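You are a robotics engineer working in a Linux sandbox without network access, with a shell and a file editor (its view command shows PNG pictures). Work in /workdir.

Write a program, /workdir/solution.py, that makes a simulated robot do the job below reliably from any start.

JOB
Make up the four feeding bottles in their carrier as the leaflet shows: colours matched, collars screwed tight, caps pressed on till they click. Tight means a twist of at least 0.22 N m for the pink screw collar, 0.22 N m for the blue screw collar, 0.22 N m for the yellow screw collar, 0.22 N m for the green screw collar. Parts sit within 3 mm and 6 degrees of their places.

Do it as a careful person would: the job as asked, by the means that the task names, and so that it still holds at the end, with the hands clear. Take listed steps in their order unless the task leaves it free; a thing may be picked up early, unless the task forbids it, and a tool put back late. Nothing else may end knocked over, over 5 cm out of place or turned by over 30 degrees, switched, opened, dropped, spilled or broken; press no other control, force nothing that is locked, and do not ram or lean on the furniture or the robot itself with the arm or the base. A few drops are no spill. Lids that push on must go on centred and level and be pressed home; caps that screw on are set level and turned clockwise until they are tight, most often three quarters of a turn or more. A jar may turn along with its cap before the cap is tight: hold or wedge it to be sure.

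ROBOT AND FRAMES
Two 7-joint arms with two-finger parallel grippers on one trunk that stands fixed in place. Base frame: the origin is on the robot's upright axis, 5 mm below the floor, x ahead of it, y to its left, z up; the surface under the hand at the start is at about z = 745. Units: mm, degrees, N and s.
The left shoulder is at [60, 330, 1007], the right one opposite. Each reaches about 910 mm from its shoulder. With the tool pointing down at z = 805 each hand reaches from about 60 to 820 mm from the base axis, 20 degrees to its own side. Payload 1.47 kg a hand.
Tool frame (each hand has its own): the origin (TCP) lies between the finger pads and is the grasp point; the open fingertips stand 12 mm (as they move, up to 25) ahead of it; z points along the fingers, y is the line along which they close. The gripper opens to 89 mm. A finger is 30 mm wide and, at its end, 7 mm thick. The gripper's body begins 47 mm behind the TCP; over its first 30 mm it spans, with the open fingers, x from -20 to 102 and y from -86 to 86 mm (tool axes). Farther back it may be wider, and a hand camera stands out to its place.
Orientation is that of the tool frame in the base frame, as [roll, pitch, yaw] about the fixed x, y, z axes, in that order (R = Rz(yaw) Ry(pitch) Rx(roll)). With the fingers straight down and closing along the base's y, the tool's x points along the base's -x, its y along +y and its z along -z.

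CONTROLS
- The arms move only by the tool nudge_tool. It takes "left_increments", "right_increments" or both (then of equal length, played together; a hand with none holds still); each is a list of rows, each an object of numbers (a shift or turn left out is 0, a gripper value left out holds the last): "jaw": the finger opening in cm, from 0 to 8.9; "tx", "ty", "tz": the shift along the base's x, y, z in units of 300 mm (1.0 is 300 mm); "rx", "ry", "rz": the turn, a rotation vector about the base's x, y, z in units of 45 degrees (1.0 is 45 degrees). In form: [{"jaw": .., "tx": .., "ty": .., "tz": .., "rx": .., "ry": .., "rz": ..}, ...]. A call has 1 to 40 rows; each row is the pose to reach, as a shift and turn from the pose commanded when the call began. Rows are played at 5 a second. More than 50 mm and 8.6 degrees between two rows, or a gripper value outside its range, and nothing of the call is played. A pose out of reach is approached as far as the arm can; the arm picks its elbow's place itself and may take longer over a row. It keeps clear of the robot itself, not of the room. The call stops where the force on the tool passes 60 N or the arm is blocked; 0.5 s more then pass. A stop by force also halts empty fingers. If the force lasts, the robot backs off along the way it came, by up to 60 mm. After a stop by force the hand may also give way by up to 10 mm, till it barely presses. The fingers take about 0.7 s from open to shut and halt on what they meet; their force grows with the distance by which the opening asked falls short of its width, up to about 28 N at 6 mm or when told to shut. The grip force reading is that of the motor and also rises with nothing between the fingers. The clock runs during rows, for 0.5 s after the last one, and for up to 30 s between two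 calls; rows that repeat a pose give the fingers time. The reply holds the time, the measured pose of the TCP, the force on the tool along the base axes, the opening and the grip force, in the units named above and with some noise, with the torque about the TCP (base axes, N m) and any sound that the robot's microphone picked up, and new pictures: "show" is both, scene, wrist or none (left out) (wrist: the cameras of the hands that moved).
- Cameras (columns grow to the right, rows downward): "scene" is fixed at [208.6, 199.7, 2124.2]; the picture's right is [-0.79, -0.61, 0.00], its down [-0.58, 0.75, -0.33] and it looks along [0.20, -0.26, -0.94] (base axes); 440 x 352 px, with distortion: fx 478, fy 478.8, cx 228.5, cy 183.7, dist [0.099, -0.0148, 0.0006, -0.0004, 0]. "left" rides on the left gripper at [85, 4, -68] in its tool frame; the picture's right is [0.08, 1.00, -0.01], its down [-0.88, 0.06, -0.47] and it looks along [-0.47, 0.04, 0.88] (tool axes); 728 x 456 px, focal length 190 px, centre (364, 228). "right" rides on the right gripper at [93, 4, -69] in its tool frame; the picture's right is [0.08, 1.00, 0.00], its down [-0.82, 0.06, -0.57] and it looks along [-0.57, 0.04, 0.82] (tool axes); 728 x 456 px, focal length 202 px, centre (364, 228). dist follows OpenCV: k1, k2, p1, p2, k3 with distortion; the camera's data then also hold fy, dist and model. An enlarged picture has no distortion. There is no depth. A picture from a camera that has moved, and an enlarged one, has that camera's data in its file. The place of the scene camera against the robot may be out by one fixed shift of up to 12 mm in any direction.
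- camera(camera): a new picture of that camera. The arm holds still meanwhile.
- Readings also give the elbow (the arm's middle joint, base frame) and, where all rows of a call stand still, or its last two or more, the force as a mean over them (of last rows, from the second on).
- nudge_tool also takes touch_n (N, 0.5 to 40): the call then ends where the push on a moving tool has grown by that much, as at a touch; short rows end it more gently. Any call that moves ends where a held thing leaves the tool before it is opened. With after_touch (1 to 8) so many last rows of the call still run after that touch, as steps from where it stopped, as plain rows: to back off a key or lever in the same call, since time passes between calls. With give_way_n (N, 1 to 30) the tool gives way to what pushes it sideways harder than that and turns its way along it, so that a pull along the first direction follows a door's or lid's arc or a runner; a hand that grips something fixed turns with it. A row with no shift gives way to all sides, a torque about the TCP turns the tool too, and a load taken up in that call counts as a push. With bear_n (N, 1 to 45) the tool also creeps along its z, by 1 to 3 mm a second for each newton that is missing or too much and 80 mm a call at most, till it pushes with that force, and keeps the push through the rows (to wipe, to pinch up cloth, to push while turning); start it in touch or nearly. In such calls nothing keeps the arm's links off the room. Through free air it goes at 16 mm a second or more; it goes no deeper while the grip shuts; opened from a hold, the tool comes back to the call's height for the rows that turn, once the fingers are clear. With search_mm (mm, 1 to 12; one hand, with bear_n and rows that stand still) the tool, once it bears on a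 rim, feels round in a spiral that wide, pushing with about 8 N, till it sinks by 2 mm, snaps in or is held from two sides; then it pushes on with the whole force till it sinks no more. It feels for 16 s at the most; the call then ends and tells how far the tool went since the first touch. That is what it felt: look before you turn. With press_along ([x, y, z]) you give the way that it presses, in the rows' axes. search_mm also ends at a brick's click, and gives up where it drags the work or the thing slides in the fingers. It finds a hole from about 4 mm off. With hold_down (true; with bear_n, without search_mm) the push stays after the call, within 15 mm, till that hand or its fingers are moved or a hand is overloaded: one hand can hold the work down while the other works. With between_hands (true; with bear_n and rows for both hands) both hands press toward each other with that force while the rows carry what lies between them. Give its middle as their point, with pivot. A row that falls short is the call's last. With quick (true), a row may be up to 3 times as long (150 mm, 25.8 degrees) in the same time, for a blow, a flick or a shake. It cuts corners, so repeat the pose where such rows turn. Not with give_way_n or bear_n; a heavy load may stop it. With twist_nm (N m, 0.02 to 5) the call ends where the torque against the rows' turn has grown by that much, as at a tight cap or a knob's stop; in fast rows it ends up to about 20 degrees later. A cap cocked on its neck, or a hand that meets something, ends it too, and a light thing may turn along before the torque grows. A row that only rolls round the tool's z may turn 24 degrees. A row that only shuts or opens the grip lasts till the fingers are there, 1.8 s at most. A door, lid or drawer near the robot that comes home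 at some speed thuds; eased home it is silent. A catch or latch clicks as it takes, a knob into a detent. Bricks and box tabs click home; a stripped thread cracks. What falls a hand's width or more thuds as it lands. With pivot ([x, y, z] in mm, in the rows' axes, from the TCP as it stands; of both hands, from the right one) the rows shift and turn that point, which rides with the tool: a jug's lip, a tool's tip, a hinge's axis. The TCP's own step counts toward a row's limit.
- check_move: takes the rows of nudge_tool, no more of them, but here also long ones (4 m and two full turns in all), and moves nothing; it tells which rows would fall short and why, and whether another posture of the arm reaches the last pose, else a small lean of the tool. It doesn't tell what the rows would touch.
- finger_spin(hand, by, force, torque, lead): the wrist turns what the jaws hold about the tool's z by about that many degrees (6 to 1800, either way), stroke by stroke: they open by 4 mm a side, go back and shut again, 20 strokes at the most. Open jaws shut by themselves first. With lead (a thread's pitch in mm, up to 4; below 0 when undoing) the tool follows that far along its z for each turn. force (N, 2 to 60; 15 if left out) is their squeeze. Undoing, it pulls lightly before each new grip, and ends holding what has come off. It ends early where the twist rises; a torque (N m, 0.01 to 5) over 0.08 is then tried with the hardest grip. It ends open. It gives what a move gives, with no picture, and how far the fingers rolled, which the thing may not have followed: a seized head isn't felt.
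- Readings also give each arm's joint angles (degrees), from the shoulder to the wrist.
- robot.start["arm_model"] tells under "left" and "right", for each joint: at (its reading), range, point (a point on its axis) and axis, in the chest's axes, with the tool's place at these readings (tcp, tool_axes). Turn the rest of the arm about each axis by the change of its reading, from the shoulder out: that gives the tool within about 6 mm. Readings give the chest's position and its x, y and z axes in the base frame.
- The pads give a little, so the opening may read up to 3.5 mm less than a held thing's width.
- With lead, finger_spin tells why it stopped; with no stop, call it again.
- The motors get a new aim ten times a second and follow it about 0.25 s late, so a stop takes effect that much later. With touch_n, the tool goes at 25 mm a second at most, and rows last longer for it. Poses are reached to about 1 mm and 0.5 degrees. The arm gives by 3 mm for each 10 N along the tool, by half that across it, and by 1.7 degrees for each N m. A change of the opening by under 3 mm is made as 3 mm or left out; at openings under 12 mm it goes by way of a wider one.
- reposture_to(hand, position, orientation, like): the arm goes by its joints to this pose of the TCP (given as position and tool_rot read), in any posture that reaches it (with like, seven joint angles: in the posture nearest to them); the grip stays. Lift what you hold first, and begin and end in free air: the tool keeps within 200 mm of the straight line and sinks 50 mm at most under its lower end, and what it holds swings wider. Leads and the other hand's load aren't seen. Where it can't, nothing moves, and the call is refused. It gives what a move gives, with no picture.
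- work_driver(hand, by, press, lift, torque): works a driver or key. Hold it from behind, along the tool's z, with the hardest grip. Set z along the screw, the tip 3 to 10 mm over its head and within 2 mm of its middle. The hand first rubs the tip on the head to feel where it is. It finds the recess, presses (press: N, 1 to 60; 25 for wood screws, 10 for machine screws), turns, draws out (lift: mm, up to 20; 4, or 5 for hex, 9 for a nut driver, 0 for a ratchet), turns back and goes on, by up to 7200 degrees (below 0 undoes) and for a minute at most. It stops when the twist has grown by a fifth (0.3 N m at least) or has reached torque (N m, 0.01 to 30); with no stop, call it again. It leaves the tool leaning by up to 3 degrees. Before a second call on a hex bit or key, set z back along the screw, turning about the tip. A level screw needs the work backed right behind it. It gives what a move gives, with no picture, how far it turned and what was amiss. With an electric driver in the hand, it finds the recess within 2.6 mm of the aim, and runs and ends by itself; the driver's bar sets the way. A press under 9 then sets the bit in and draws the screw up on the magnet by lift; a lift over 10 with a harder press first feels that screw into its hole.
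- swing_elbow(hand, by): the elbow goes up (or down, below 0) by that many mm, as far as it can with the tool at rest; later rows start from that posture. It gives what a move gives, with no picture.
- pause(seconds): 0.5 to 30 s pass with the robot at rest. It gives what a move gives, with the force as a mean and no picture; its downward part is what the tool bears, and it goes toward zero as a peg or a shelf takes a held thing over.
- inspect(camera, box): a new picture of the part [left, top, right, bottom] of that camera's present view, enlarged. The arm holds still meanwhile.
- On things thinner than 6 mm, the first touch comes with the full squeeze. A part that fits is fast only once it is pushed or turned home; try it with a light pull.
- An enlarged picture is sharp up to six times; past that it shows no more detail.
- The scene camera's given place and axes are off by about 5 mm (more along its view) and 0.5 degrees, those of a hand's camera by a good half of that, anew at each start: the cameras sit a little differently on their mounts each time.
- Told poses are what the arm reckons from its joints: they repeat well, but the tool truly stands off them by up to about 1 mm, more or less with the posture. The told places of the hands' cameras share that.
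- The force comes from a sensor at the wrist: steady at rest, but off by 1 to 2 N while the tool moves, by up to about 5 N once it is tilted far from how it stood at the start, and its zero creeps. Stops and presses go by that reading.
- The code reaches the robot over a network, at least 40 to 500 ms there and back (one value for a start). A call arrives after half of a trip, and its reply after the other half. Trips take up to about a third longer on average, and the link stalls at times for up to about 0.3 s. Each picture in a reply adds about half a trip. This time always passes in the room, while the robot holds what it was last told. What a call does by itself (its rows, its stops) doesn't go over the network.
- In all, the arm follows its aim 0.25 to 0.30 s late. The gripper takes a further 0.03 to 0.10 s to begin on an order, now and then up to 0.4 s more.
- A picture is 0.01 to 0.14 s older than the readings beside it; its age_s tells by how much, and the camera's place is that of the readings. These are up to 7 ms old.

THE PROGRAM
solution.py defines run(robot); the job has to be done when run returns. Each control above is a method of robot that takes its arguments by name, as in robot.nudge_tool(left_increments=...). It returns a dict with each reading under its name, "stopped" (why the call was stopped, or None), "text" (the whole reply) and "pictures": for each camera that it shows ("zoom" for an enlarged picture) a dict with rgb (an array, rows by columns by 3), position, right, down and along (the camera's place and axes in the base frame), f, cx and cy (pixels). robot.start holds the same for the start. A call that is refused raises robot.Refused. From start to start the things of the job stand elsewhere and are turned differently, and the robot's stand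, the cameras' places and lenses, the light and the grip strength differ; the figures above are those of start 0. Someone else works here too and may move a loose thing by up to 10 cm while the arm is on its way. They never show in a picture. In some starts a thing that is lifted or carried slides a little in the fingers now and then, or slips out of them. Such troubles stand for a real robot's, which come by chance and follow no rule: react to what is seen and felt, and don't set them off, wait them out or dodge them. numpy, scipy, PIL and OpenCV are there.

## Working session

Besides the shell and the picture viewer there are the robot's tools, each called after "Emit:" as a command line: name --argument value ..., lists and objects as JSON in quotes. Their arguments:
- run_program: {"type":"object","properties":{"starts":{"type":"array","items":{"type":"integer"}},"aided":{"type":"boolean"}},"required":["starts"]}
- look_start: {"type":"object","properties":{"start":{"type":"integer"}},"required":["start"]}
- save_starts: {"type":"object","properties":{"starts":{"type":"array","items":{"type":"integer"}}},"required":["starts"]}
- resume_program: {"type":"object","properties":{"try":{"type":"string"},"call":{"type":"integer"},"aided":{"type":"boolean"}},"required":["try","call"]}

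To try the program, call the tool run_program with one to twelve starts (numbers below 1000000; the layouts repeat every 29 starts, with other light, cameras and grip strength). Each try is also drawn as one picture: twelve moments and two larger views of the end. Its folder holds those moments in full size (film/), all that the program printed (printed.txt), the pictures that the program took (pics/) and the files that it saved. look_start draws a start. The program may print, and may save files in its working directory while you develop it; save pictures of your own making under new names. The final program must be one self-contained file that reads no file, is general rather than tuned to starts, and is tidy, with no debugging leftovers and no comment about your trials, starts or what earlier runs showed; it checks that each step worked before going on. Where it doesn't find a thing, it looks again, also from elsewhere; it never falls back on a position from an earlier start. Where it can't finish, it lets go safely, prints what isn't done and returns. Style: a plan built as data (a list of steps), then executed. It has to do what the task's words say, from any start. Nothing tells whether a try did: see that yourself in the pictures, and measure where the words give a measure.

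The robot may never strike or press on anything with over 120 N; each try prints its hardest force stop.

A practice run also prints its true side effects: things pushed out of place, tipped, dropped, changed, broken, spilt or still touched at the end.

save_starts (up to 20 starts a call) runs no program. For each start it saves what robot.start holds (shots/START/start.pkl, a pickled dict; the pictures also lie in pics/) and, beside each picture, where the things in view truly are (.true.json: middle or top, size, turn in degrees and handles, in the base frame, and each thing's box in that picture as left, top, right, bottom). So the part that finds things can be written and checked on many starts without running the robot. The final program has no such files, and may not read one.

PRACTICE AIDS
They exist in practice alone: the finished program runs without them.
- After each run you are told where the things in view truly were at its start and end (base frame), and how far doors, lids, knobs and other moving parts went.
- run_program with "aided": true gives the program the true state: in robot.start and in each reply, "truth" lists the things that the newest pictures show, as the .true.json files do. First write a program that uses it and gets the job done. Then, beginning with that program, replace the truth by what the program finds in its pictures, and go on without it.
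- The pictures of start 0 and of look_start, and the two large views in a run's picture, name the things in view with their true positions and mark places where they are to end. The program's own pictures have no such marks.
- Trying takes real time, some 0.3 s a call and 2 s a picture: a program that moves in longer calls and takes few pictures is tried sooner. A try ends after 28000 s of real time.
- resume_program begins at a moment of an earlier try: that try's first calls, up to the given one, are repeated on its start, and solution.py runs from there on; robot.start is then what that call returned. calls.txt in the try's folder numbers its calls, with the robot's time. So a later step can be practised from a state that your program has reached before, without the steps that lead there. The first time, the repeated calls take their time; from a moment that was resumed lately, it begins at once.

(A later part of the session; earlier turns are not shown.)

```bash
cd /workdir && cat dev/src/a_head.py dev/src/b_parts.py
```

```text
"""Make up four feeding bottles in their carrier.

The hand cameras find the parts by matching the outlines of their known shapes. The parts are then
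stacked in the leaflet's order; one hand holds each bottle while the other screws its collar tight,
and each cap is pressed until it clicks. Lengths are in mm, forces in N, twists in N m.
"""
from collections import Counter
from copy import copy
from dataclasses import dataclass, field, replace
from functools import lru_cache
from itertools import permutations, product

import cv2
import numpy as np
from scipy.optimize import least_squares, linear_sum_assignment
from scipy.spatial import Delaunay, cKDTree
from scipy.spatial.transform import Rotation as Rot, Slerp

X, Y, Z = np.eye(3)


class Trouble(Exception):
    """A step did not work out."""


class Askew(Trouble):
    """A part was let go and is seen to sit badly; it can be taken again from there."""


# ---------------------------------------------------------------- geometry

def unit(v):
    v = np.asarray(v, float)
    return v / np.maximum(np.linalg.norm(v, axis=-1, keepdims=True), 1e-9)


def length(v):
    return np.linalg.norm(v, axis=-1)


def turn(axis, degrees):
    """Rotation matrix (or a stack of them) about an axis."""
    return Rot.from_rotvec(np.multiply.outer(np.radians(degrees), unit(axis))).as_matrix()


def angle(a, b):
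    return np.degrees(np.arccos(np.clip(np.sum(unit(a) * unit(b), -1), -1, 1)))


def frame(z, y=(0.01, 1.0, 0.001)):
    """Axes (as columns) with the given z, and a y as near as can be to the given one."""
    x = unit(np.cross(y, z))
    return np.stack([x, np.cross(z, x), z], -1)


def leaning(tilt, heading):
    """Unit vectors that lean from the vertical by tilt toward heading (degrees)."""
    tilt, heading = np.broadcast_arrays(np.radians(tilt), np.radians(heading))
    return np.stack([np.sin(tilt) * np.cos(heading), np.sin(tilt) * np.sin(heading), np.cos(tilt)], -1)


def along_line(corners, step):
    """Points at most a step apart along a line through the corners."""
    corners = np.asarray(corners, float)
    runs = [np.linspace(a, b, int(length(b - a) / step) + 1, endpoint=False) for a, b in zip(corners, corners[1:])]
    return np.vstack(runs + [corners[-1:]])


def grid(*axes):
    return np.stack(np.meshgrid(*axes, indexing="ij"), -1).reshape(-1, len(axes)).astype(float)


# ---------------------------------------------------------------- the parts

@dataclass(frozen=True)
class Kind:
    """A round part at its nominal size, with z measured from its foot."""
    name: str
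    profile: tuple          # (radius, z) round its opaque cross-section, going up on the outside
    core: tuple             # (radius, z) of a circle that shows its colour from any side
    tilts: tuple = ()       # the tilts at which it can lie when it is not upright
    clear: tuple = ()       # (radius, z) up the outside of a see-through portion


BOTTLE = Kind("bottle", ((25.1, 0), (27.35, 2.5), (27.35, 46), (26.3, 46), (24.8, 4)), (26.5, 23), (90, 180),
              ((26.3, 46), (26.4, 85.5), (21.7, 94.5), (21.5, 110), (18.8, 110), (18.8, 100)))
TUBE = Kind("tube", ((0, 0), (3.9, 0), (3.9, 56), (15.5, 56), (17.7, 58.5), (17.7, 61.6), (21.1, 61.6), (21.1, 63.8),
                     (10.9, 63.8), (10.9, 73.5), (9.1, 75.8), (0, 75.8)), (11, 63), (75, 86, 112, 135, 157, 180))
TEAT = Kind("teat", ((12, 0), (20.6, 0), (21.1, 3), (15.8, 3), (15.8, 16.2), (12, 20), (6, 25), (5.3, 27.5),
                     (5.9, 32.6), (4.5, 37.6), (0, 37.6), (0, 20), (12, 15)), (10, 8), (113, 180))
COLLAR = Kind("collar", ((22.7, 0), (27.3, 0), (27.3, 16), (23.7, 16), (23.7, 21.3), (22.4, 23.1),
                         (16.5, 23.1), (16.6, 22.4), (22.7, 20)), (23, 16), (90, 180))
CAP = Kind("cap", ((24.6, 0), (26.75, 0), (26.75, 17), (21.8, 37), (18.8, 41), (0, 41), (0, 39), (18, 39), (24.6, 17)),
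           (14, 22), (90, 107, 180))
RING = Kind("ring", ((28.3, 0), (32.4, 0), (32.4, 25.5), (28.3, 24)), (30.3, 20))
POST = Kind("post", ((4.4, 0), (8, 0), (8, 30), (4.4, 30)), (7, 15))

HUES = {"pink": 340, "blue": 212, "green": 102, "yellow": 45, "latex": 33, "teal": 186}
COLOURS = ("pink", "blue", "green", "yellow")
PLATE, PITCH, TRAY_FLOOR, TRAY_RIM = 10, 46, 4, 12
CARRIER, TRAY, POSTS = (180, 180), (288, 269), ((102, 0), (34, -42))
LEAFLET, LEAFLET_LEAN = (400, 290), 27
SEATS = {BOTTLE: 0, TUBE: 48.2, TEAT: 112, COLLAR: 104, CAP: 115}      # feet above the bottle's foot
TIGHT_SEAT, LEAD = 99, 4.0                                             # of the collar and its thread


@dataclass(eq=False)
class Part:
    kind: Kind
    foot: np.ndarray
    axis: np.ndarray
    size: float
    colour: str = None
    match: float = 0.0      # the share of its outline that the latest pictures showed

    def at(self, z):
        """The point of its axis at a nominal height above its foot."""
        return self.foot + self.axis * z * self.size

    @property
    def middle(self):
        return self.at(height(self.kind) / 2)

    @property
    def tilt(self):
        return angle(self.axis, Z)

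    @property
    def fallen(self):
        return self.tilt > 20

    def cloud(self):
        return self.foot + skin(self.kind) * self.size @ frame(self.axis).T

    def moved(self, shift, lean=(0, 0)):
        """A copy shifted, and leant about its middle by two angles in degrees."""
        axis = unit(frame(self.axis) @ [*np.radians(lean), 1])
        return replace(self, foot=self.middle + shift - axis * length(self.middle - self.foot), axis=axis)

    def carried(self, p, R):
        """A copy turned by R and then shifted by p."""
        return replace(self, foot=p + R @ self.foot, axis=R @ self.axis)

    def hides(self, points, eye):
        """Which points this part hides from an eye."""
        axes = frame(self.axis) / self.size
        return hidden(self.kind, (points - self.foot) @ axes, (eye - self.foot) @ axes)


def height(kind):
    return max(z for _, z in kind.profile + kind.clear)


def rest_height(kind, tilt):
    """Nominal height of a part's foot above the floor that it lies on at a tilt."""
    return -min(z * np.cos(np.radians(tilt)) - r * np.sin(np.radians(tilt)) for r, z in kind.profile + kind.clear)


def circle(radius, step):
    return leaning(90, np.linspace(0, 360, int(2 * np.pi * radius / step) + 1, endpoint=False))


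@lru_cache(None)
def skin(kind):
    return np.vstack([circle(r, 3) * r + Z * z for line in (kind.profile, kind.clear) if line
                      for r, z in along_line(line, 3)])


@lru_cache(None)
def section(kind):
    """The opaque cross-section as a mask at four cells a millimetre, indexed by z and radius."""
    mask = np.zeros((500, 160), np.uint8)
    cv2.fillPoly(mask, [np.int32(np.round(np.array(kind.profile) * 4 + [0, 4]))], 1)
    return cv2.erode(mask, np.ones((3, 3))) > 0


def hidden(kind, points, eye):
    """Which points lie behind a part as seen from an eye, all in the part's own frame."""
    rays = points[:, None] + unit(eye - points)[:, None] * np.arange(1, 130, 1.2)[:, None]
    z = np.clip(rays[..., 2] * 4 + 4.5, 0, 499).astype(int)
    r = np.minimum(np.hypot(rays[..., 0], rays[..., 1]) * 4 + 0.5, 159).astype(int)
    return section(kind)[z, r].any(1)


def outline(kind, eye):
    """Points and tangents of the rims and flanks that show to an eye at (x, 0, z) in the part's frame."""
    points, tangents = [], []
    for line in (kind.profile + kind.profile[:2], kind.clear):
        line = np.reshape(line, (-1, 2))
        for before, (r, z), after in zip(line, line[1:], line[2:]):
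            runs = unit([(r, z) - before, after - (r, z)])
            ring = circle(r, 2)
            facing = np.outer(ring[:, 0] * eye[0] - r, runs[:, 1]) - runs[:, 0] * (eye[2] - z) > 0
            shows = facing.any(1) & (r > 0) & ((angle(*runs) > 50) | ~facing.all(1))
            points.append(ring[shows] * r + Z * z)
            tangents.append(np.cross(Z, ring[shows]))
            graze = (r + runs[0, 0] * (eye[2] - z) / (runs[0, 1] + 1e-9)) / (eye[0] + 1e-9)
            for side in (1, -1) if abs(graze) < 0.97 else ():
                plane = np.array([[graze, side * np.sqrt(1 - graze ** 2), 0], Z])
                points.append(along_line([before, (r, z)], 1.5)[1:-1] @ plane)
                tangents.append(np.tile(runs[0] @ plane, (len(points[-1]), 1)))
    points, tangents = np.vstack(points), np.vstack(tangents)
    shown = ~hidden(kind, points, np.asarray(eye, float))
    return points[shown], tangents[shown]


@lru_cache(None)
def outlines(kind):
    """Forty outline points and tangents for every five degrees between the part's axis and the eye."""
    table = []
    for eye in leaning(np.arange(2.5, 185, 5), 0) * 350 + Z * height(kind) / 2:
        points, tangents = outline(kind, np.abs(eye) * [1, 0, np.sign(eye[2])])
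        picks = np.linspace(0, len(points) - 1, 40).astype(int)
        table.append((points[picks], tangents[picks]))
    return np.float32(table)
```

```bash
cd /workdir && cat dev/src/c_vision.py
```

```text
# ---------------------------------------------------------------- seeing

@dataclass
class Lens:
    """What has been learnt about a hand camera: the error of its mount and its colour cast."""
    error: np.ndarray = field(default_factory=lambda: np.zeros(6))
    gain: np.ndarray = field(default_factory=lambda: np.ones(3))


def edge_field(rgb):
    """Edges as complex numbers: the angle is twice that of the edge's normal, size 1 is barely visible."""
    rgb = cv2.GaussianBlur(rgb, (0, 0), 0.8)
    slope = (cv2.Sobel(rgb, -1, 1, 0) + 1j * cv2.Sobel(rgb, -1, 0, 1)) / 8
    edges = (slope ** 2).mean(-1)
    return (edges / (2.5 * np.median(np.abs(edges)) + (0.3 + rgb.mean(-1) / 200) ** 2)).astype(np.complex64)


def soften(edges, blur):
    edges = edges / (np.abs(edges) + 4)
    return cv2.GaussianBlur(edges.real, (0, 0), blur) + 1j * cv2.GaussianBlur(edges.imag, (0, 0), blur)


class View:
    """One picture with its camera; pixels are complex numbers (column + i row)."""

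    def __init__(self, picture, lens, blinds=()):
        self.lens, self.rgb, self.f = lens, np.float32(picture["rgb"]), picture["f"]
        self.centre = complex(picture["cx"] - 0.5, picture["cy"] - 0.5)
        self.told = np.array(picture["position"]), np.array([picture[k] for k in ("right", "down", "along")]).T
        self.open = np.pad(np.ones(np.subtract(self.rgb.shape[:2], 6), np.float32), 3)
        for *point, radius in blinds:
            if (point - self.eye) @ self.axes[:, 2] > 1.5 * radius:
                rim = self.pixels(point + circle(1, 0.5) * (radius + 1.5) @ frame(unit(point - self.eye)).T)
                cv2.fillConvexPoly(self.open, np.int32(np.c_[rim.real, rim.imag]), 0)
        self.edges = edge_field(self.rgb) * self.open

    @property
    def eye(self):
        return self.told[0] + self.told[1] @ self.lens.error[:3]

    @property
    def axes(self):
        return self.told[1] @ Rot.from_rotvec(self.lens.error[3:], degrees=True).as_matrix()

    def pixels(self, points):
        local = (points - self.eye.astype(points.dtype)) @ self.axes.astype(points.dtype)
        return self.centre + self.f * (local[..., 0] + 1j * local[..., 1]) / np.maximum(local[..., 2], 1)

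    def read(self, image, pixels):
        rows, columns = image.shape[:2]
        return image[np.clip(pixels.imag + 0.5, 0, rows - 1).astype(int),
                     np.clip(pixels.real + 0.5, 0, columns - 1).astype(int)]

    def trust(self, points):
        """How well the picture shows each point: best from close by, not at all where it is blind."""
        return self.read(self.open, self.pixels(points)) * (300 / length(points - self.eye)) ** 4

    def hsv(self):
        return cv2.split(cv2.cvtColor(cv2.blur(self.rgb, (3, 3)) * np.float32(self.lens.gain), cv2.COLOR_RGB2HSV))

    def likeness(self, colour):
        """How much each pixel looks like a colour, or like white for None."""
        hue, saturation, value = self.hsv()
        if colour is None:
            return np.exp(-(saturation / 0.22) ** 2) * value / np.percentile(value, 99.5)
        off = (hue - HUES[colour] + 180) % 360 - 180
        return np.exp(-(off / 28) ** 2) * np.tanh((saturation / 0.42) ** 2) * np.minimum(value / 40, 1)


def facing(foot, axis, eye):
    """Axes of a part (or of a stack of poses) with x toward an eye."""
    return frame(axis, np.cross(axis, eye - foot) + 1e-6)


class Trace:
    """One part's outline in one view, with the picture's edges sampled across it."""

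    STEP = 0.15

    def __init__(self, view, part, cover, reach):
        axes = facing(part.foot, part.axis, view.eye)
        local, tangents = outline(part.kind, (view.eye - part.foot) @ axes / part.size)
        points = part.foot + local * part.size @ axes.T
        shown = view.read(view.open, view.pixels(points)) > 0
        for other in cover:
            shown[shown] = ~other.hides(points[shown], view.eye)
        self.view, self.side, self.local, points = view, axes[:, 1], local[shown], points[shown]
        self.pixels = view.pixels(points)
        across = unit(np.cross(tangents[shown] @ axes.T, points - view.eye))
        normal = 1j * (view.pixels(points + 0.1 * tangents[shown] @ axes.T) - self.pixels) + 1e-9
        self.normal = normal * ((view.pixels(points + across) - self.pixels) / normal).real
        self.peaks = self.edge_peaks(int(reach / self.STEP))

    def edge_peaks(self, count):
        """Strength (0 to 1) of the edges that run along the outline, at each step across it."""
        if not len(self.pixels):
            return np.zeros((0, 2 * count + 1), np.float32)
        at = np.complex64(self.pixels[:, None] + self.normal[:, None] * self.STEP * np.arange(-count - 1, count + 2))
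        edges = cv2.remap(self.view.edges[..., None].view(np.float32), at[..., None].view(np.float32), None,
                          cv2.INTER_CUBIC).view(np.complex64)[..., 0]
        power = np.maximum((edges * (np.abs(self.normal) / self.normal)[:, None] ** 2).real - 0.6 * np.abs(edges), 0)
        peak = (power[:, 1:-1] > power[:, :-2]) & (power[:, 1:-1] >= power[:, 2:])
        return np.float32(peak * (power ** 1.5 / (power ** 1.5 + 2))[:, 1:-1])

    def offsets(self, part):
        """How far, across itself, the outline moves when the part takes another pose."""
        points = part.foot + self.local * part.size @ frame(part.axis, self.side).T
        return ((self.view.pixels(points) - self.pixels) / self.normal).real


def spread_peaks(peaks, blur):
    """Each peak widened to a bell, keeping the highest where bells overlap."""
    out = peaks.copy()
    for k in range(1, min(int(2.5 * blur / Trace.STEP) + 1, peaks.shape[1])):
        bell = np.float32(np.exp(-0.5 * (k * Trace.STEP / blur) ** 2))
        np.maximum(out[:, k:], peaks[:, :-k] * bell, out=out[:, k:])
        np.maximum(out[:, :-k], peaks[:, k:] * bell, out=out[:, :-k])
    return out


def fit(views, posed, spread, cover=()):
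    """Lay outlines on the pictures' edges.

    posed(values) gives the parts for some free values, each expected within about its spread of zero.
    Returns the parts at the best values, each with its match.
    """
    spread, x, random = np.array(spread, float), np.zeros(len(spread)), np.random.default_rng(0)
    grain = max(0.3, 0.6 * min(length(posed(x)[0].foot - view.eye) / view.f for view in views))
    for reach, blurs in ((12, (4, 3, 2, 1.5, 1)), (4, (1.5, 1)), (4, ())):
        parts = posed(x * spread)
        traces = [(i, Trace(view, part, [*cover, *(p for p in parts if p is not part)], reach))
                  for view in views for i, part in enumerate(parts)]
        peaks = np.vstack([trace.peaks for _, trace in traces])
        if len(peaks) < 15:
            return [replace(part, match=0.0) for part in parts]
        nudged = [posed((x + 0.01 * e) * spread) for e in np.eye(len(x))]
        J = np.array([np.concatenate([trace.offsets(n[i]) for i, trace in traces]) for n in nudged]).T * 100
        across = (np.arange(peaks.shape[1]) - peaks.shape[1] // 2) * Trace.STEP
        step, scatter = np.zeros(len(x)), np.eye(len(x)) * (reach / 12) ** 3
        for blur in blurs:
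            tries = np.vstack([step, random.multivariate_normal(step, scatter, 150 * len(x))])
            few = slice(None, None, len(peaks) // 300 + 1)
            table = np.pad(spread_peaks(peaks[few], min(blur * grain, 2))[:, 1:-1], ((0, 0), (1, 1)))
            cells = np.clip((tries @ J[few].T - across[0]) / Trace.STEP + 0.5, 0, len(across) - 1).astype(int)
            score = table[np.arange(len(table)), cells].mean(1) - 0.004 * ((x + tries) ** 2).sum(1)
            best = tries[np.argsort(-score)[:8 * len(x)]]
            step, scatter = best[0], np.atleast_2d(np.cov(best.T)) + 1e-4 * np.eye(len(x))
        for _ in range(8):
            pull = peaks * np.exp(-0.5 * ((across - (J @ step)[:, None]) / (1.3 * grain)) ** 2)
            weight, target = pull.max(1), across[pull.argmax(1)]
            step = np.linalg.solve(J.T * weight @ J + 2 * np.eye(len(x)), J.T * weight @ target - 2 * x)
        x = x + step
    owner = np.concatenate([np.full(len(trace.peaks), i) for i, trace in traces])
    return [replace(part, match=weight[owner == i].sum() / max((owner == i).sum(), 15))
            for i, part in enumerate(posed(x * spread))]


def refit(views, part, shift, lean=0.01, cover=()):
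    """Fit one part's place and lean, given how far each may be off."""
    return fit(views, lambda v: [part.moved(v[:3], v[3:])], [*shift, lean, lean], cover)[0]


def colour_share(views, maps, points):
    """The mean of per-view likeness maps at points, weighted by how well each view shows them."""
    trust = np.array([view.trust(points) for view in views])
    seen = np.array([view.read(image, view.pixels(points)) for view, image in zip(views, maps)])
    return (trust * seen).sum(0) / (trust.sum(0) + 0.02)


def core_points(kind, size, foot, axis):
    ring = (circle(1, 1.1) * kind.core[0] + Z * kind.core[1]) * size
    return foot[..., None, :] + ring @ np.swapaxes(frame(axis), -1, -2)


def shows(views, part):
    """Whether a fitted part is really there, going by its outline and its colour."""
    points = core_points(part.kind, part.size, part.foot, part.axis)
    seen = points[sum(view.trust(points) for view in views) > 0]
    share = colour_share(views, [view.likeness(part.colour) for view in views], seen).sum() / max(len(seen), 1)
    log("shows", part.kind.name, part.colour, part.foot, "tilt %.1f match %.2f colour %.2f" % (part.tilt, part.match, share))  #dev
    keep(views, part)  #dev
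    return part.match + 0.4 * min(share, 0.3) > 0.48


def search(views, kind, size, colour, spots, tilts, count):
    """The likeliest poses of a kind of part that rests at one of the tilts over one of the spots."""
    maps = [view.likeness(colour) for view in views]
    busy = [cv2.blur(np.abs(soften(view.edges, 1.5)) ** 2, (int(view.f / 6),) * 2) for view in views]
    feet, axes = [], []
    for tilt in tilts:
        heads = leaning(tilt, np.linspace(0, 360, int(45 * np.sin(np.radians(tilt))) + 1, endpoint=False))
        cores = spots + Z * size * (rest_height(kind, tilt) + kind.core[1] * heads[0, 2])
        share = colour_share(views, maps, core_points(kind, size, cores - Z * size * kind.core[1], Z)).mean(1)
        share *= np.tanh(colour_share(views, busy, cores) / 0.035) ** 2
        cores = cores[np.argsort(-share)[:int(40000 / len(heads) ** 0.9)]]
        feet.append((cores[:, None] - heads * size * kind.core[1]).reshape(-1, 3))
        axes.append(np.tile(heads, (len(cores), 1)))
    feet, axes = np.vstack(feet), np.vstack(axes)
    middles = feet + axes * size * height(kind) / 2
    total, weight = np.zeros(len(feet)), np.full(len(feet), 0.05)
    for view in views:
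        trust = view.trust(middles)
        near = trust > 0.1
        table = outlines(kind)[(angle(axes[near], view.eye - middles[near]) / 5).astype(int)]
        table = table @ np.float32(size * facing(feet[near], axes[near], view.eye).transpose(0, 2, 1))[:, None]
        points = np.float32(feet[near])[:, None] + table[:, 0]
        pixels = view.pixels(points)
        run = view.pixels(points + table[:, 1]) - pixels + 1e-6
        total[near] -= trust[near] * (view.read(soften(view.edges, 1.0), pixels) * np.conj(run) / run).real.mean(1)
        weight[near] += trust[near] * view.read(view.open, pixels).mean(1)
    score = total / weight * np.sqrt(colour_share(views, maps, core_points(kind, size, feet, axes)).mean(1))
    found = []
    for _ in range(count):
        i = score.argmax()
        found.append(Part(kind, feet[i], axes[i], size, colour, score[i]))
        score[(length(middles - middles[i]) < 15) & (axes @ axes[i] > 0.85)] = -1
    return found


CELL, CHART = 3.0, ((120, 1170), (-750, 750))


def chart(views, z, draw):
    """A plan of the level z, as the mean over views of draw(view, its pixels of the plan's cells)."""
    x, y = np.meshgrid(np.arange(*CHART[0], CELL), np.arange(*CHART[1], CELL))
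    points = np.dstack([x, y, np.full_like(x, z)])
    trust = [cv2.erode(view.trust(points), np.ones((5, 5))) for view in views]
    return sum(t * draw(view, view.pixels(points)) for t, view in zip(trust, views)) / (sum(trust) + 0.01)


def draw_edges(view, pixels):
    flat = cv2.remap(cv2.blur(view.rgb, (2, 2)), np.float32(pixels.real + 0.5), np.float32(pixels.imag + 0.5),
                     cv2.INTER_LINEAR, borderMode=cv2.BORDER_REFLECT)
    return soften(edge_field(flat), 0.5)


def stamp_on(plan, points, weights, yaws, allowed=True):
    """Best score, place and yaw of a pattern of weighted points on a plan; complex weights are edges."""
    half, best = int(length(points).max() / CELL) + 2, (-np.inf,)
    for yaw in yaws:
        cells = np.round(points @ turn(Z, yaw)[:2, :2].T / CELL).astype(int) + half
        stamp = np.zeros((2 * half + 1,) * 2, np.complex64)
        np.add.at(stamp, (cells[:, 1], cells[:, 0]), weights * np.exp(2j * np.radians(yaw) * np.iscomplexobj(weights)))
        score = allowed * sum(cv2.filter2D(np.float32(part(plan)), -1, part(stamp), borderType=cv2.BORDER_CONSTANT)
                              for part in (np.real, np.imag)) / np.abs(weights).sum()
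        row, column = np.unravel_index(score.argmax(), score.shape)
        if score[row, column] > best[0]:
            best = score[row, column], np.array([CHART[0][0] + column * CELL, CHART[1][0] + row * CELL]), yaw
    return best


@dataclass
class Carrier:
    centre: np.ndarray      # on the table
    yaw: float
    size: float
    match: float = 0.0

    def rings(self):
        feet = self.centre + self.size * (leaning(90, self.yaw + 45 + 90 * np.arange(4)) * PITCH * 2 ** 0.5 + Z * PLATE)
        return [Part(RING, foot, Z, self.size) for foot in feet]

    def refit(self, views, shift, yaw, size=1e-5, cover=()):
        rings = fit(views, lambda v: Carrier(self.centre + v[:3], self.yaw + v[3], self.size + v[4]).rings(),
                    [*shift, yaw, size], cover)
        across, size = rings[0].foot - rings[1].foot, rings[0].size
        return Carrier(np.mean([ring.foot for ring in rings], 0) - Z * PLATE * size,
                       np.degrees(np.arctan2(across[1], across[0])), size, np.mean([ring.match for ring in rings]))


def spot_carrier(views, table, sizes):
    """The carrier's four rings in whichever view shows them best, for a guess of the table's height."""
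    out, best = circle(31, 3), []
    for view, size in product(views, sizes):
        plan = chart([view], table + size * (PLATE + height(RING)), draw_edges)
        points = np.vstack([ring.foot + out * RING.core[0] * size for ring in Carrier(0 * Z, 0, size).rings()])
        score, place, yaw = stamp_on(plan, points[:, :2], np.tile((out @ [1, 1j, 0]) ** 2, 4), range(-45, 45, 5))
        best.append((score, Carrier(np.array([*place, table]), yaw, size, score), view))
    return max(best, key=lambda b: b[0])[1:]


def calibrate(lens, views, carrier, plate=None):
    """Find a camera's mount error from views of the carrier from several sides; returns the carrier.

    plate is the height of the carrier's plate where a touch has told it.
    """
    def jostled(start, v):
        spin = Rot.from_rotvec(v[3:], degrees=True).as_matrix()
        return [replace(r, foot=start.centre + v[:3] + spin @ (r.foot - start.centre), axis=spin @ Z)
                for r in start.rings()]

    def marks(view, rings):
        return view.pixels(np.array([ring.at(z) for ring in rings for z in (0, height(RING))]))

    def misses(v):
        lens.error = v[:6]
        rings = Carrier(v[6:9], *v[9:]).rings()
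        off = np.concatenate([(marks(view, rings) - seen) * length(view.eye - v[6:9]) / view.f for view, seen in good])
        level = (v[8] - carrier.centre[2]) / 30 if plate is None else v[8] + PLATE * v[10] - plate
        return np.r_[off.real, off.imag, v[:3] / 8, v[3:6] * 1.2, level]

    good = []
    for view in views:
        rough = carrier.refit([view], (5, 5, 5), 1.5)
        rings = fit([view], lambda v: jostled(rough, v), [1, 1, 1, 0.5, 0.5, 0.3])
        if np.median([ring.match for ring in rings]) > 0.5:
            good.append((view, marks(view, rings)))
    if len(good) < 3:
        raise Trouble("the carrier is not where it was seen")
    v = least_squares(misses, np.r_[lens.error, carrier.centre, carrier.yaw, carrier.size], x_scale="jac").x
    if np.abs(misses(v)).max() > 2:
        lens.error = np.zeros(6)
        raise Trouble("the views of the carrier disagree")
    return Carrier(v[6:9], *v[9:], 1.0)
```

```bash
cd /workdir && cat dev/src/d_kin.py dev/src/e_scene.py dev/hooks.py
```

```text
# ---------------------------------------------------------------- the robot's own shape

class Chain:
    """Batched forward and inverse kinematics of one arm, from the robot's own arm model."""

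    EASY = np.radians([0, 15, 0, 100, 0, 70, 0])

    def __init__(self, start, side):
        model = start["arm_model"][side]
        chest, axes = np.array(start["chest position"]), np.array(start["chest axes"]).T
        self.zero = np.radians(model["at"])
        self.points = np.array(model["point"]) @ axes.T + chest
        self.axes = unit(np.array(model["axis"]) @ axes.T)
        self.tcp = axes @ model["tcp"] + chest
        self.tool = Rot.from_matrix(axes @ np.array(model["tool_axes"]).T).as_matrix()
        self.low, self.high = np.radians(np.array(model["range"]) + [12, -12]).T
        self.low[[3, 5]] = np.radians([45, -40])

    def forward(self, q):
        """TCP, tool axes, joint points and joint axes for rows of joint angles."""
        R, t = np.tile(np.eye(3), (len(q), 1, 1)), np.zeros((len(q), 3))
        points, axes = [], []
        for j in range(7):
            points.append(R @ self.points[j] + t)
            axes.append(R @ self.axes[j])
            R = R @ Rot.from_rotvec(np.outer(q[:, j] - self.zero[j], self.axes[j])).as_matrix()
            t = points[-1] - R @ self.points[j]
        return R @ self.tcp + t, R @ self.tool, np.stack(points, 1), np.stack(axes, 1)

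    def solve(self, p, R, near=None, rounds=40):
        """Elbow-up postures for rows of tool poses, and a strain for each (infinite when out of reach)."""
        wrist = p - 250 * R[:, :, 2] - self.points[0]
        q = np.tile(self.EASY, (len(p), 1))
        q[:, 0] = np.arctan2(wrist[:, 1], wrist[:, 0]) * np.sign(self.axes[0, 2])
        q = q if near is None else np.array(near)
        for i in range(rounds):
            at, tool, points, axes = self.forward(q)
            spin = Rot.from_matrix(R @ tool.transpose(0, 2, 1)).as_rotvec()
            error = np.hstack([(p - at) / 300, spin if i > 4 else np.cross(tool[:, :, 2], R[:, :, 2])])
            J = np.concatenate([np.cross(axes, at[:, None] - points) / 300, axes], 2)
            J = J * np.where((q <= self.low) | (q >= self.high), [0.3] * 6 + [1], 1.0)[..., None]
            ease = (self.EASY - q) * [0, 0, 0.3, 0, 0.03, 0.03, 0.02] * (i < rounds - 10)
            gram = J.transpose(0, 2, 1) @ J + 0.003 * np.eye(6)
            step = (J @ np.linalg.solve(gram, (error - np.einsum("nji,nj->ni", J, ease))[..., None]))[..., 0] + ease
            q += step / np.maximum(1, np.abs(step[:, :6]).max(1, keepdims=True) / 0.4)
            q[:, :6] = np.clip(q[:, :6], self.low[:6], self.high[:6])
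            q[:, 6] = (q[:, 6] + np.pi) % (2 * np.pi) - np.pi
        reached = (length(error) < 0.01) & (np.abs(q[:, 6]) < self.high[6])
        return q, np.where(reached, (q - self.EASY) ** 2 @ [0.05, 0, 0.5, 0.3, 0.25, 0.15, 0.15], np.inf)

    def swing(self, p, R, near):
        """Tool poses as the joints go evenly from one pose to another, or from and to the nearest in reach."""
        return self.forward(np.linspace(*self.solve(p, R, near, 20)[0], 25))[:2]


def fingertip(opening):
    """How far the fingertips stand ahead of the TCP."""
    return float(np.interp(opening, [22, 44, 56, 70, 89], [24.8, 23.3, 21.4, 18.2, 12.0]))


def finger_balls(opening):
    """Balls (x, y, z, radius) in the tool frame that fill both fingers."""
    tip, y = fingertip(opening), opening / 2
    balls = np.vstack([grid(np.linspace(-12, 12, 5), [y + 3.5], [tip - 3, tip - 8], [3.5]),
                       grid([-9, 0, 9], [y + 6.5], tip - np.array([15, 25, 35, 44]), [6.5])])
    return np.vstack([balls, balls * [1, -1, 1, 1]])


def palm_balls(opening, camera):
    """Balls in the tool frame that fill the finger links, the gripper's body, its camera and the wrist."""
    knuckle = (opening / 2 + 12, fingertip(opening) - 48)
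    bend = (np.interp(opening, [0, 20, 56, 89], [45, 54, 69, 80]), np.interp(opening, [20, 56, 89], [-46, -54, -65]))
    links = np.array([(0, y, z, 9) for y, z in along_line([knuckle, bend, (50, -80)], 13)])
    body = [grid([-15, 2, 19], [-40, -20, 0, 20, 40], [-56], [10.5]), grid([2], [-24, 0, 24], [-77], [30]),
            grid([0], [-15, 15], [-108, -135], [38]), grid([0], [0], [-170, -205, -245], [44]),
            grid([-44], [-9, 9], [-92, -109], [15]), [(*(camera + [7, 0, -13]), 21)],
            [(*(camera / 2 + [22, 0, -66]), 13)]]
    return np.vstack([links, links * [1, -1, 1, 1], *body])


def arm_balls(chain, q):
    """Balls in the base frame along the forearm and around the wrist, for rows of joint angles."""
    _, _, points, axes = chain.forward(q)
    elbow, wrist = points[:, 3], points[:, 5]
    centres = [wrist + (elbow - wrist) * k for k in (0.17, 0.35, 0.55, 0.78, 1)]
    centres += [wrist + axes[:, 5] * k for k in (-35, 35)]
    return np.concatenate([np.stack(centres, 1), np.full((len(q), len(centres), 1), 58.0)], 2)


def carried(balls, p, R):
    """Tool-frame balls at rows of tool poses."""
    centres = p[:, None] + balls[:, :3] @ R.transpose(0, 2, 1)
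    return np.concatenate([centres, np.broadcast_to(balls[:, 3:], (*centres.shape[:2], 1))], 2)


def gap_between(balls, others):
    """Least gap between each row of balls and one other set of balls."""
    a, b = balls[..., :3], others[:, :3]
    apart = np.sqrt(np.maximum((a ** 2).sum(-1)[..., None] + (b ** 2).sum(-1) - 2 * a @ b.T, 0))
    return (apart - balls[..., 3:] - others[:, 3]).min((-1, -2))


# ---------------------------------------------------------------- the work place

def own_colour(kind, pocket):
    """The colour of the part of a kind that belongs in a pocket."""
    return {TUBE: "teal", TEAT: "latex", CAP: None}.get(kind, pocket)


def rectangle(sides, step):
    return along_line(np.array([(1, 1, 0), (-1, 1, 0), (-1, -1, 0), (1, -1, 0), (1, 1, 0)]) * [*sides, 0] / 2, step)


def within(points, centre, yaw, sides):
    return (np.abs((points[..., :2] - centre[:2]) @ turn(Z, yaw)[:2, :2]) < np.divide(sides, 2)).all(-1)


def overlap(a, b):
    """Whether two sightings claim the same room."""
    room = 22 if TUBE in (a.kind, b.kind) else 30
    return min(length(a.middle - b.middle), length(a.at(a.kind.core[1]) - b.at(b.kind.core[1]))) < room


class Scene:
    """Everything known about the table top."""

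    def __init__(self, carrier):
        self.carrier, self.table, self.size = carrier, carrier.centre[2], carrier.size
        self.trays, self.leaflet, self.loose, self.pockets = [], None, [], {}
        self.stacks = {colour: [] for colour in COLOURS}

    def ring(self, colour):
        return replace(self.carrier.rings()[self.pockets[colour]], colour=colour)

    def seat(self, kind, colour):
        """A part as it is to sit in the pocket of a colour."""
        base = self.ring(colour).foot
        if self.stacks[colour]:
            base[:2] = self.stacks[colour][0].foot[:2]
        return Part(kind, base + Z * SEATS[kind] * self.size, Z, self.size, own_colour(kind, colour))

    def stacked(self, but=None):
        return [part for colour, stack in self.stacks.items() if colour != but for part in stack]

    def move_carrier(self, carrier):
        carrier = replace(carrier, yaw=(carrier.yaw - self.carrier.yaw + 45) % 90 - 45 + self.carrier.yaw,
                          centre=np.r_[carrier.centre[:2], self.table], size=self.size)
        shifts = [new.foot - old.foot for new, old in zip(carrier.rings(), self.carrier.rings())]
        self.stacks = {colour: [part.moved(shifts[self.pockets[colour]]) for part in stack]
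                       for colour, stack in self.stacks.items()}
        self.carrier = carrier

    def on_tray(self, points, margin=0):
        return np.any([within(points, *tray, np.multiply(TRAY, self.size) + 2 * margin) for tray in self.trays], 0)

    def on_carrier(self, points):
        return within(points, self.carrier.centre, self.carrier.yaw, np.multiply(CARRIER, self.size))

    def floor(self, points):
        return self.table + self.size * np.maximum(TRAY_FLOOR * self.on_tray(points), PLATE * self.on_carrier(points))

    def fixtures(self):
        """Points on the trays' rims and posts and on the leaflet."""
        rim = rectangle(TRAY, 3) + Z * TRAY_RIM
        tray = np.vstack([rim, *(skin(POST) + [*post, TRAY_FLOOR] for post in POSTS)]) * self.size
        sheet = grid(np.arange(-LEAFLET[0] / 2 - 8, LEAFLET[0] / 2 + 9, 4), np.arange(0, LEAFLET[1], 4))
        pieces = [(tray, pose) for pose in self.trays] + [(sheet @ [Y, leaning(LEAFLET_LEAN, 0)], self.leaflet)]
        return np.vstack([centre + points @ turn(Z, yaw).T for points, (centre, yaw) in pieces])

    def obstacles(self, but=()):
        parts = [part for part in self.loose + self.stacked() + self.carrier.rings()
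                 if not any(part.kind is own.kind and overlap(part, own) for own in but)]
        return cKDTree(np.vstack([self.fixtures(), *(part.cloud() for part in parts)]), compact_nodes=False,
                       balanced_tree=False)

    def find_fixtures(self, views):
        """Find the trays by their rims, and the leaflet's foot as a pale strip behind the coloured table."""
        def draw_paper(view, pixels):
            return np.clip((0.2 - view.read(view.hsv()[1], pixels)) / 0.05, -1, 1)

        cells = np.dstack(np.meshgrid(np.arange(*CHART[0], CELL), np.arange(*CHART[1], CELL)))
        edges = chart(views, self.table + TRAY_RIM * self.size, draw_edges)
        rim = rectangle(TRAY, CELL)[:, :2] * self.size
        found = [stamp_on(edges, rim[1:], -unit(np.diff(rim, axis=0)).dot([1, 1j]) ** 2, np.arange(-50, 50, 1.0),
                          side * (cells[..., 1] - self.carrier.centre[1]) > 60) for side in (1, -1)]
        strip = grid(np.arange(3, 20, CELL), np.arange(-LEAFLET[0] / 2, LEAFLET[0] / 2, CELL))
        beside = grid(np.arange(3, 30, CELL), LEAFLET[0] / 2 + np.arange(6, 90, CELL)) @ [[1, 0.6], [0, 1]]
        points = np.vstack([strip, strip * [-1, 1], beside, beside * [1, -1]])
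        self.trays = [(np.r_[place, self.table], yaw) for _, place, yaw in found]
        _, place, yaw = stamp_on(chart(views, self.table, draw_paper), points,
                                 np.where(np.arange(len(points)) < len(strip), 1.5, -1.0), np.arange(-45, 45, 1.0),
                                 ~self.on_tray(cells, 10))
        self.leaflet = np.r_[place, self.table], yaw

    def name_pockets(self, views):
        rings = np.array([core_points(RING, self.size, ring.foot, Z) for ring in self.carrier.rings()])
        shares = [colour_share(views, [view.likeness(colour) for view in views], rings).mean(1) for colour in COLOURS]
        self.pockets = dict(zip(COLOURS, linear_sum_assignment(shares, maximize=True)[1]))

    def sightings(self, views, kind, colour, count):
        """Fitted sightings of a kind of part; lying poses are tried unless enough stand plainly upright."""
        spots = grid(np.arange(200, 1020, 2.5), np.arange(-720, 720, 2.5), [0])
        spots[:, 2] = self.floor(spots)
        spots = spots[sum(view.trust(spots) for view in views) > 0.15]
        found = []
        for tilts in ((0,), kind.tilts):
            for guess in search(views, kind, self.size, colour, spots, tilts, 2 * count + 3):
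                near = sorted(views, key=lambda view: -view.trust(guess.middle))[:3]
                part = refit(near, guess, (2, 2, 2 if guess.tilt else 0.5), 5 if guess.tilt or kind is TUBE else 0.01)
                found.append(replace(part, match=np.sqrt(part.match * max(guess.match, 0))))
            if sum(part.match > (0.4 if kind is BOTTLE else 0.48) for part in found) >= count:
                break
        return found

    def take_stock(self, views, kinds):
        """Find the parts of these kinds that are not known to be in the carrier, on the table or on their seats."""
        wanted = Counter((kind, own_colour(kind, colour)) for kind in kinds for colour, stack in self.stacks.items()
                         if kind not in [part.kind for part in stack])
        found = [part for (kind, colour), count in wanted.items() for part in self.sightings(views, kind, colour, count)
                 if not any(overlap(part, other) for other in self.stacked())]
        for colour, stack in self.stacks.items():
            for seat in [self.seat(kind, colour) for kind in list(SEATS)[len(stack):][:bool(stack)]]:
                near = sorted(views, key=lambda view: -view.trust(seat.middle))[:3]
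                part = refit(near, seat, (3, 3, 3), 5, self.stacked())
                found += [replace(part, match=part.match - 0.15)] * bool(shows(near, part))
        self.loose = []
        for part in sorted(found, key=lambda part: -part.match):
            if part.match > 0.25 and wanted[part.kind, part.colour] and not any(overlap(part, p) for p in self.loose):
                wanted[part.kind, part.colour] -= 1
                self.loose.append(part)
        for part in self.loose:  #dev
            log("stock", part.kind.name, part.colour, part.middle, "tilt %.0f match %.2f" % (part.tilt, part.match))  #dev
        log("missing", [(k[0].name, k[1], n) for k, n in wanted.items() if n])  #dev


import pickle as _pk, time as _time, os as _os
np.set_printoptions(precision=1,suppress=True,linewidth=250)
_S=dict(t=0,n=0,k=0,f=None,m=0)
def log(*a):
    if _S['f'] is None: _S['f']=open('log.txt','a') if not _os.path.exists('dev') else __import__('sys').stdout
    print('%6.1f'%_S['t'],*[('%.2f'%x if isinstance(x,(float,np.floating)) else x) for x in a],file=_S['f'],flush=True)
def told(hand,reply):
    _S['t']=reply['time_s']
    extra=[x for x in reply['text'].split('\n') if not x.startswith(('left_','right_','chest','time_s','truth','arm_model'))]
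    extra=[x[:170] for x in extra if 'force on the tool changed' not in x and 'joints allow' not in x]
    if extra and _S['t']>0: log('   told',hand.side,extra)
def keep(views,part):
    if _os.path.exists('dev'): return
    v=views[-1]; im=np.uint8(v.rgb*(0.6+0.4*v.open[...,None]))[...,::-1].copy()
    t=Trace(v,part,[],0.6)
    for u,w in zip(t.pixels+0.5+0.5j,t.peaks.max(1) if len(t.peaks) else []): cv2.circle(im,(int(u.real),int(u.imag)),1,(0,0,255) if w>0.3 else (255,0,0),-1)
    cv2.imwrite('k%04d_%s.jpg'%(_S['t'],part.kind.name),im,[1,70])
def mark(job,step,tries):
    log('STEP',_S['m'],step.title,tries,'cpu %.0f'%_time.process_time())
    if job.scene:
        sc=job.scene; P=lambda p:(p.kind.name,p.foot,p.axis,p.size,p.colour)
        _pk.dump(dict(carrier=(sc.carrier.centre,sc.carrier.yaw,sc.size),trays=sc.trays,leaflet=sc.leaflet,pockets=sc.pockets,loose=[P(p) for p in sc.loose],stacks={c:[P(p) for p in s] for c,s in sc.stacks.items()},lens=[(h.lens.error,h.lens.gain) for h in job.hands],tight=job.fast[COLLAR]),open('s%02d.pkl'%_S['m'],'wb'))
    _S['m']+=1
```

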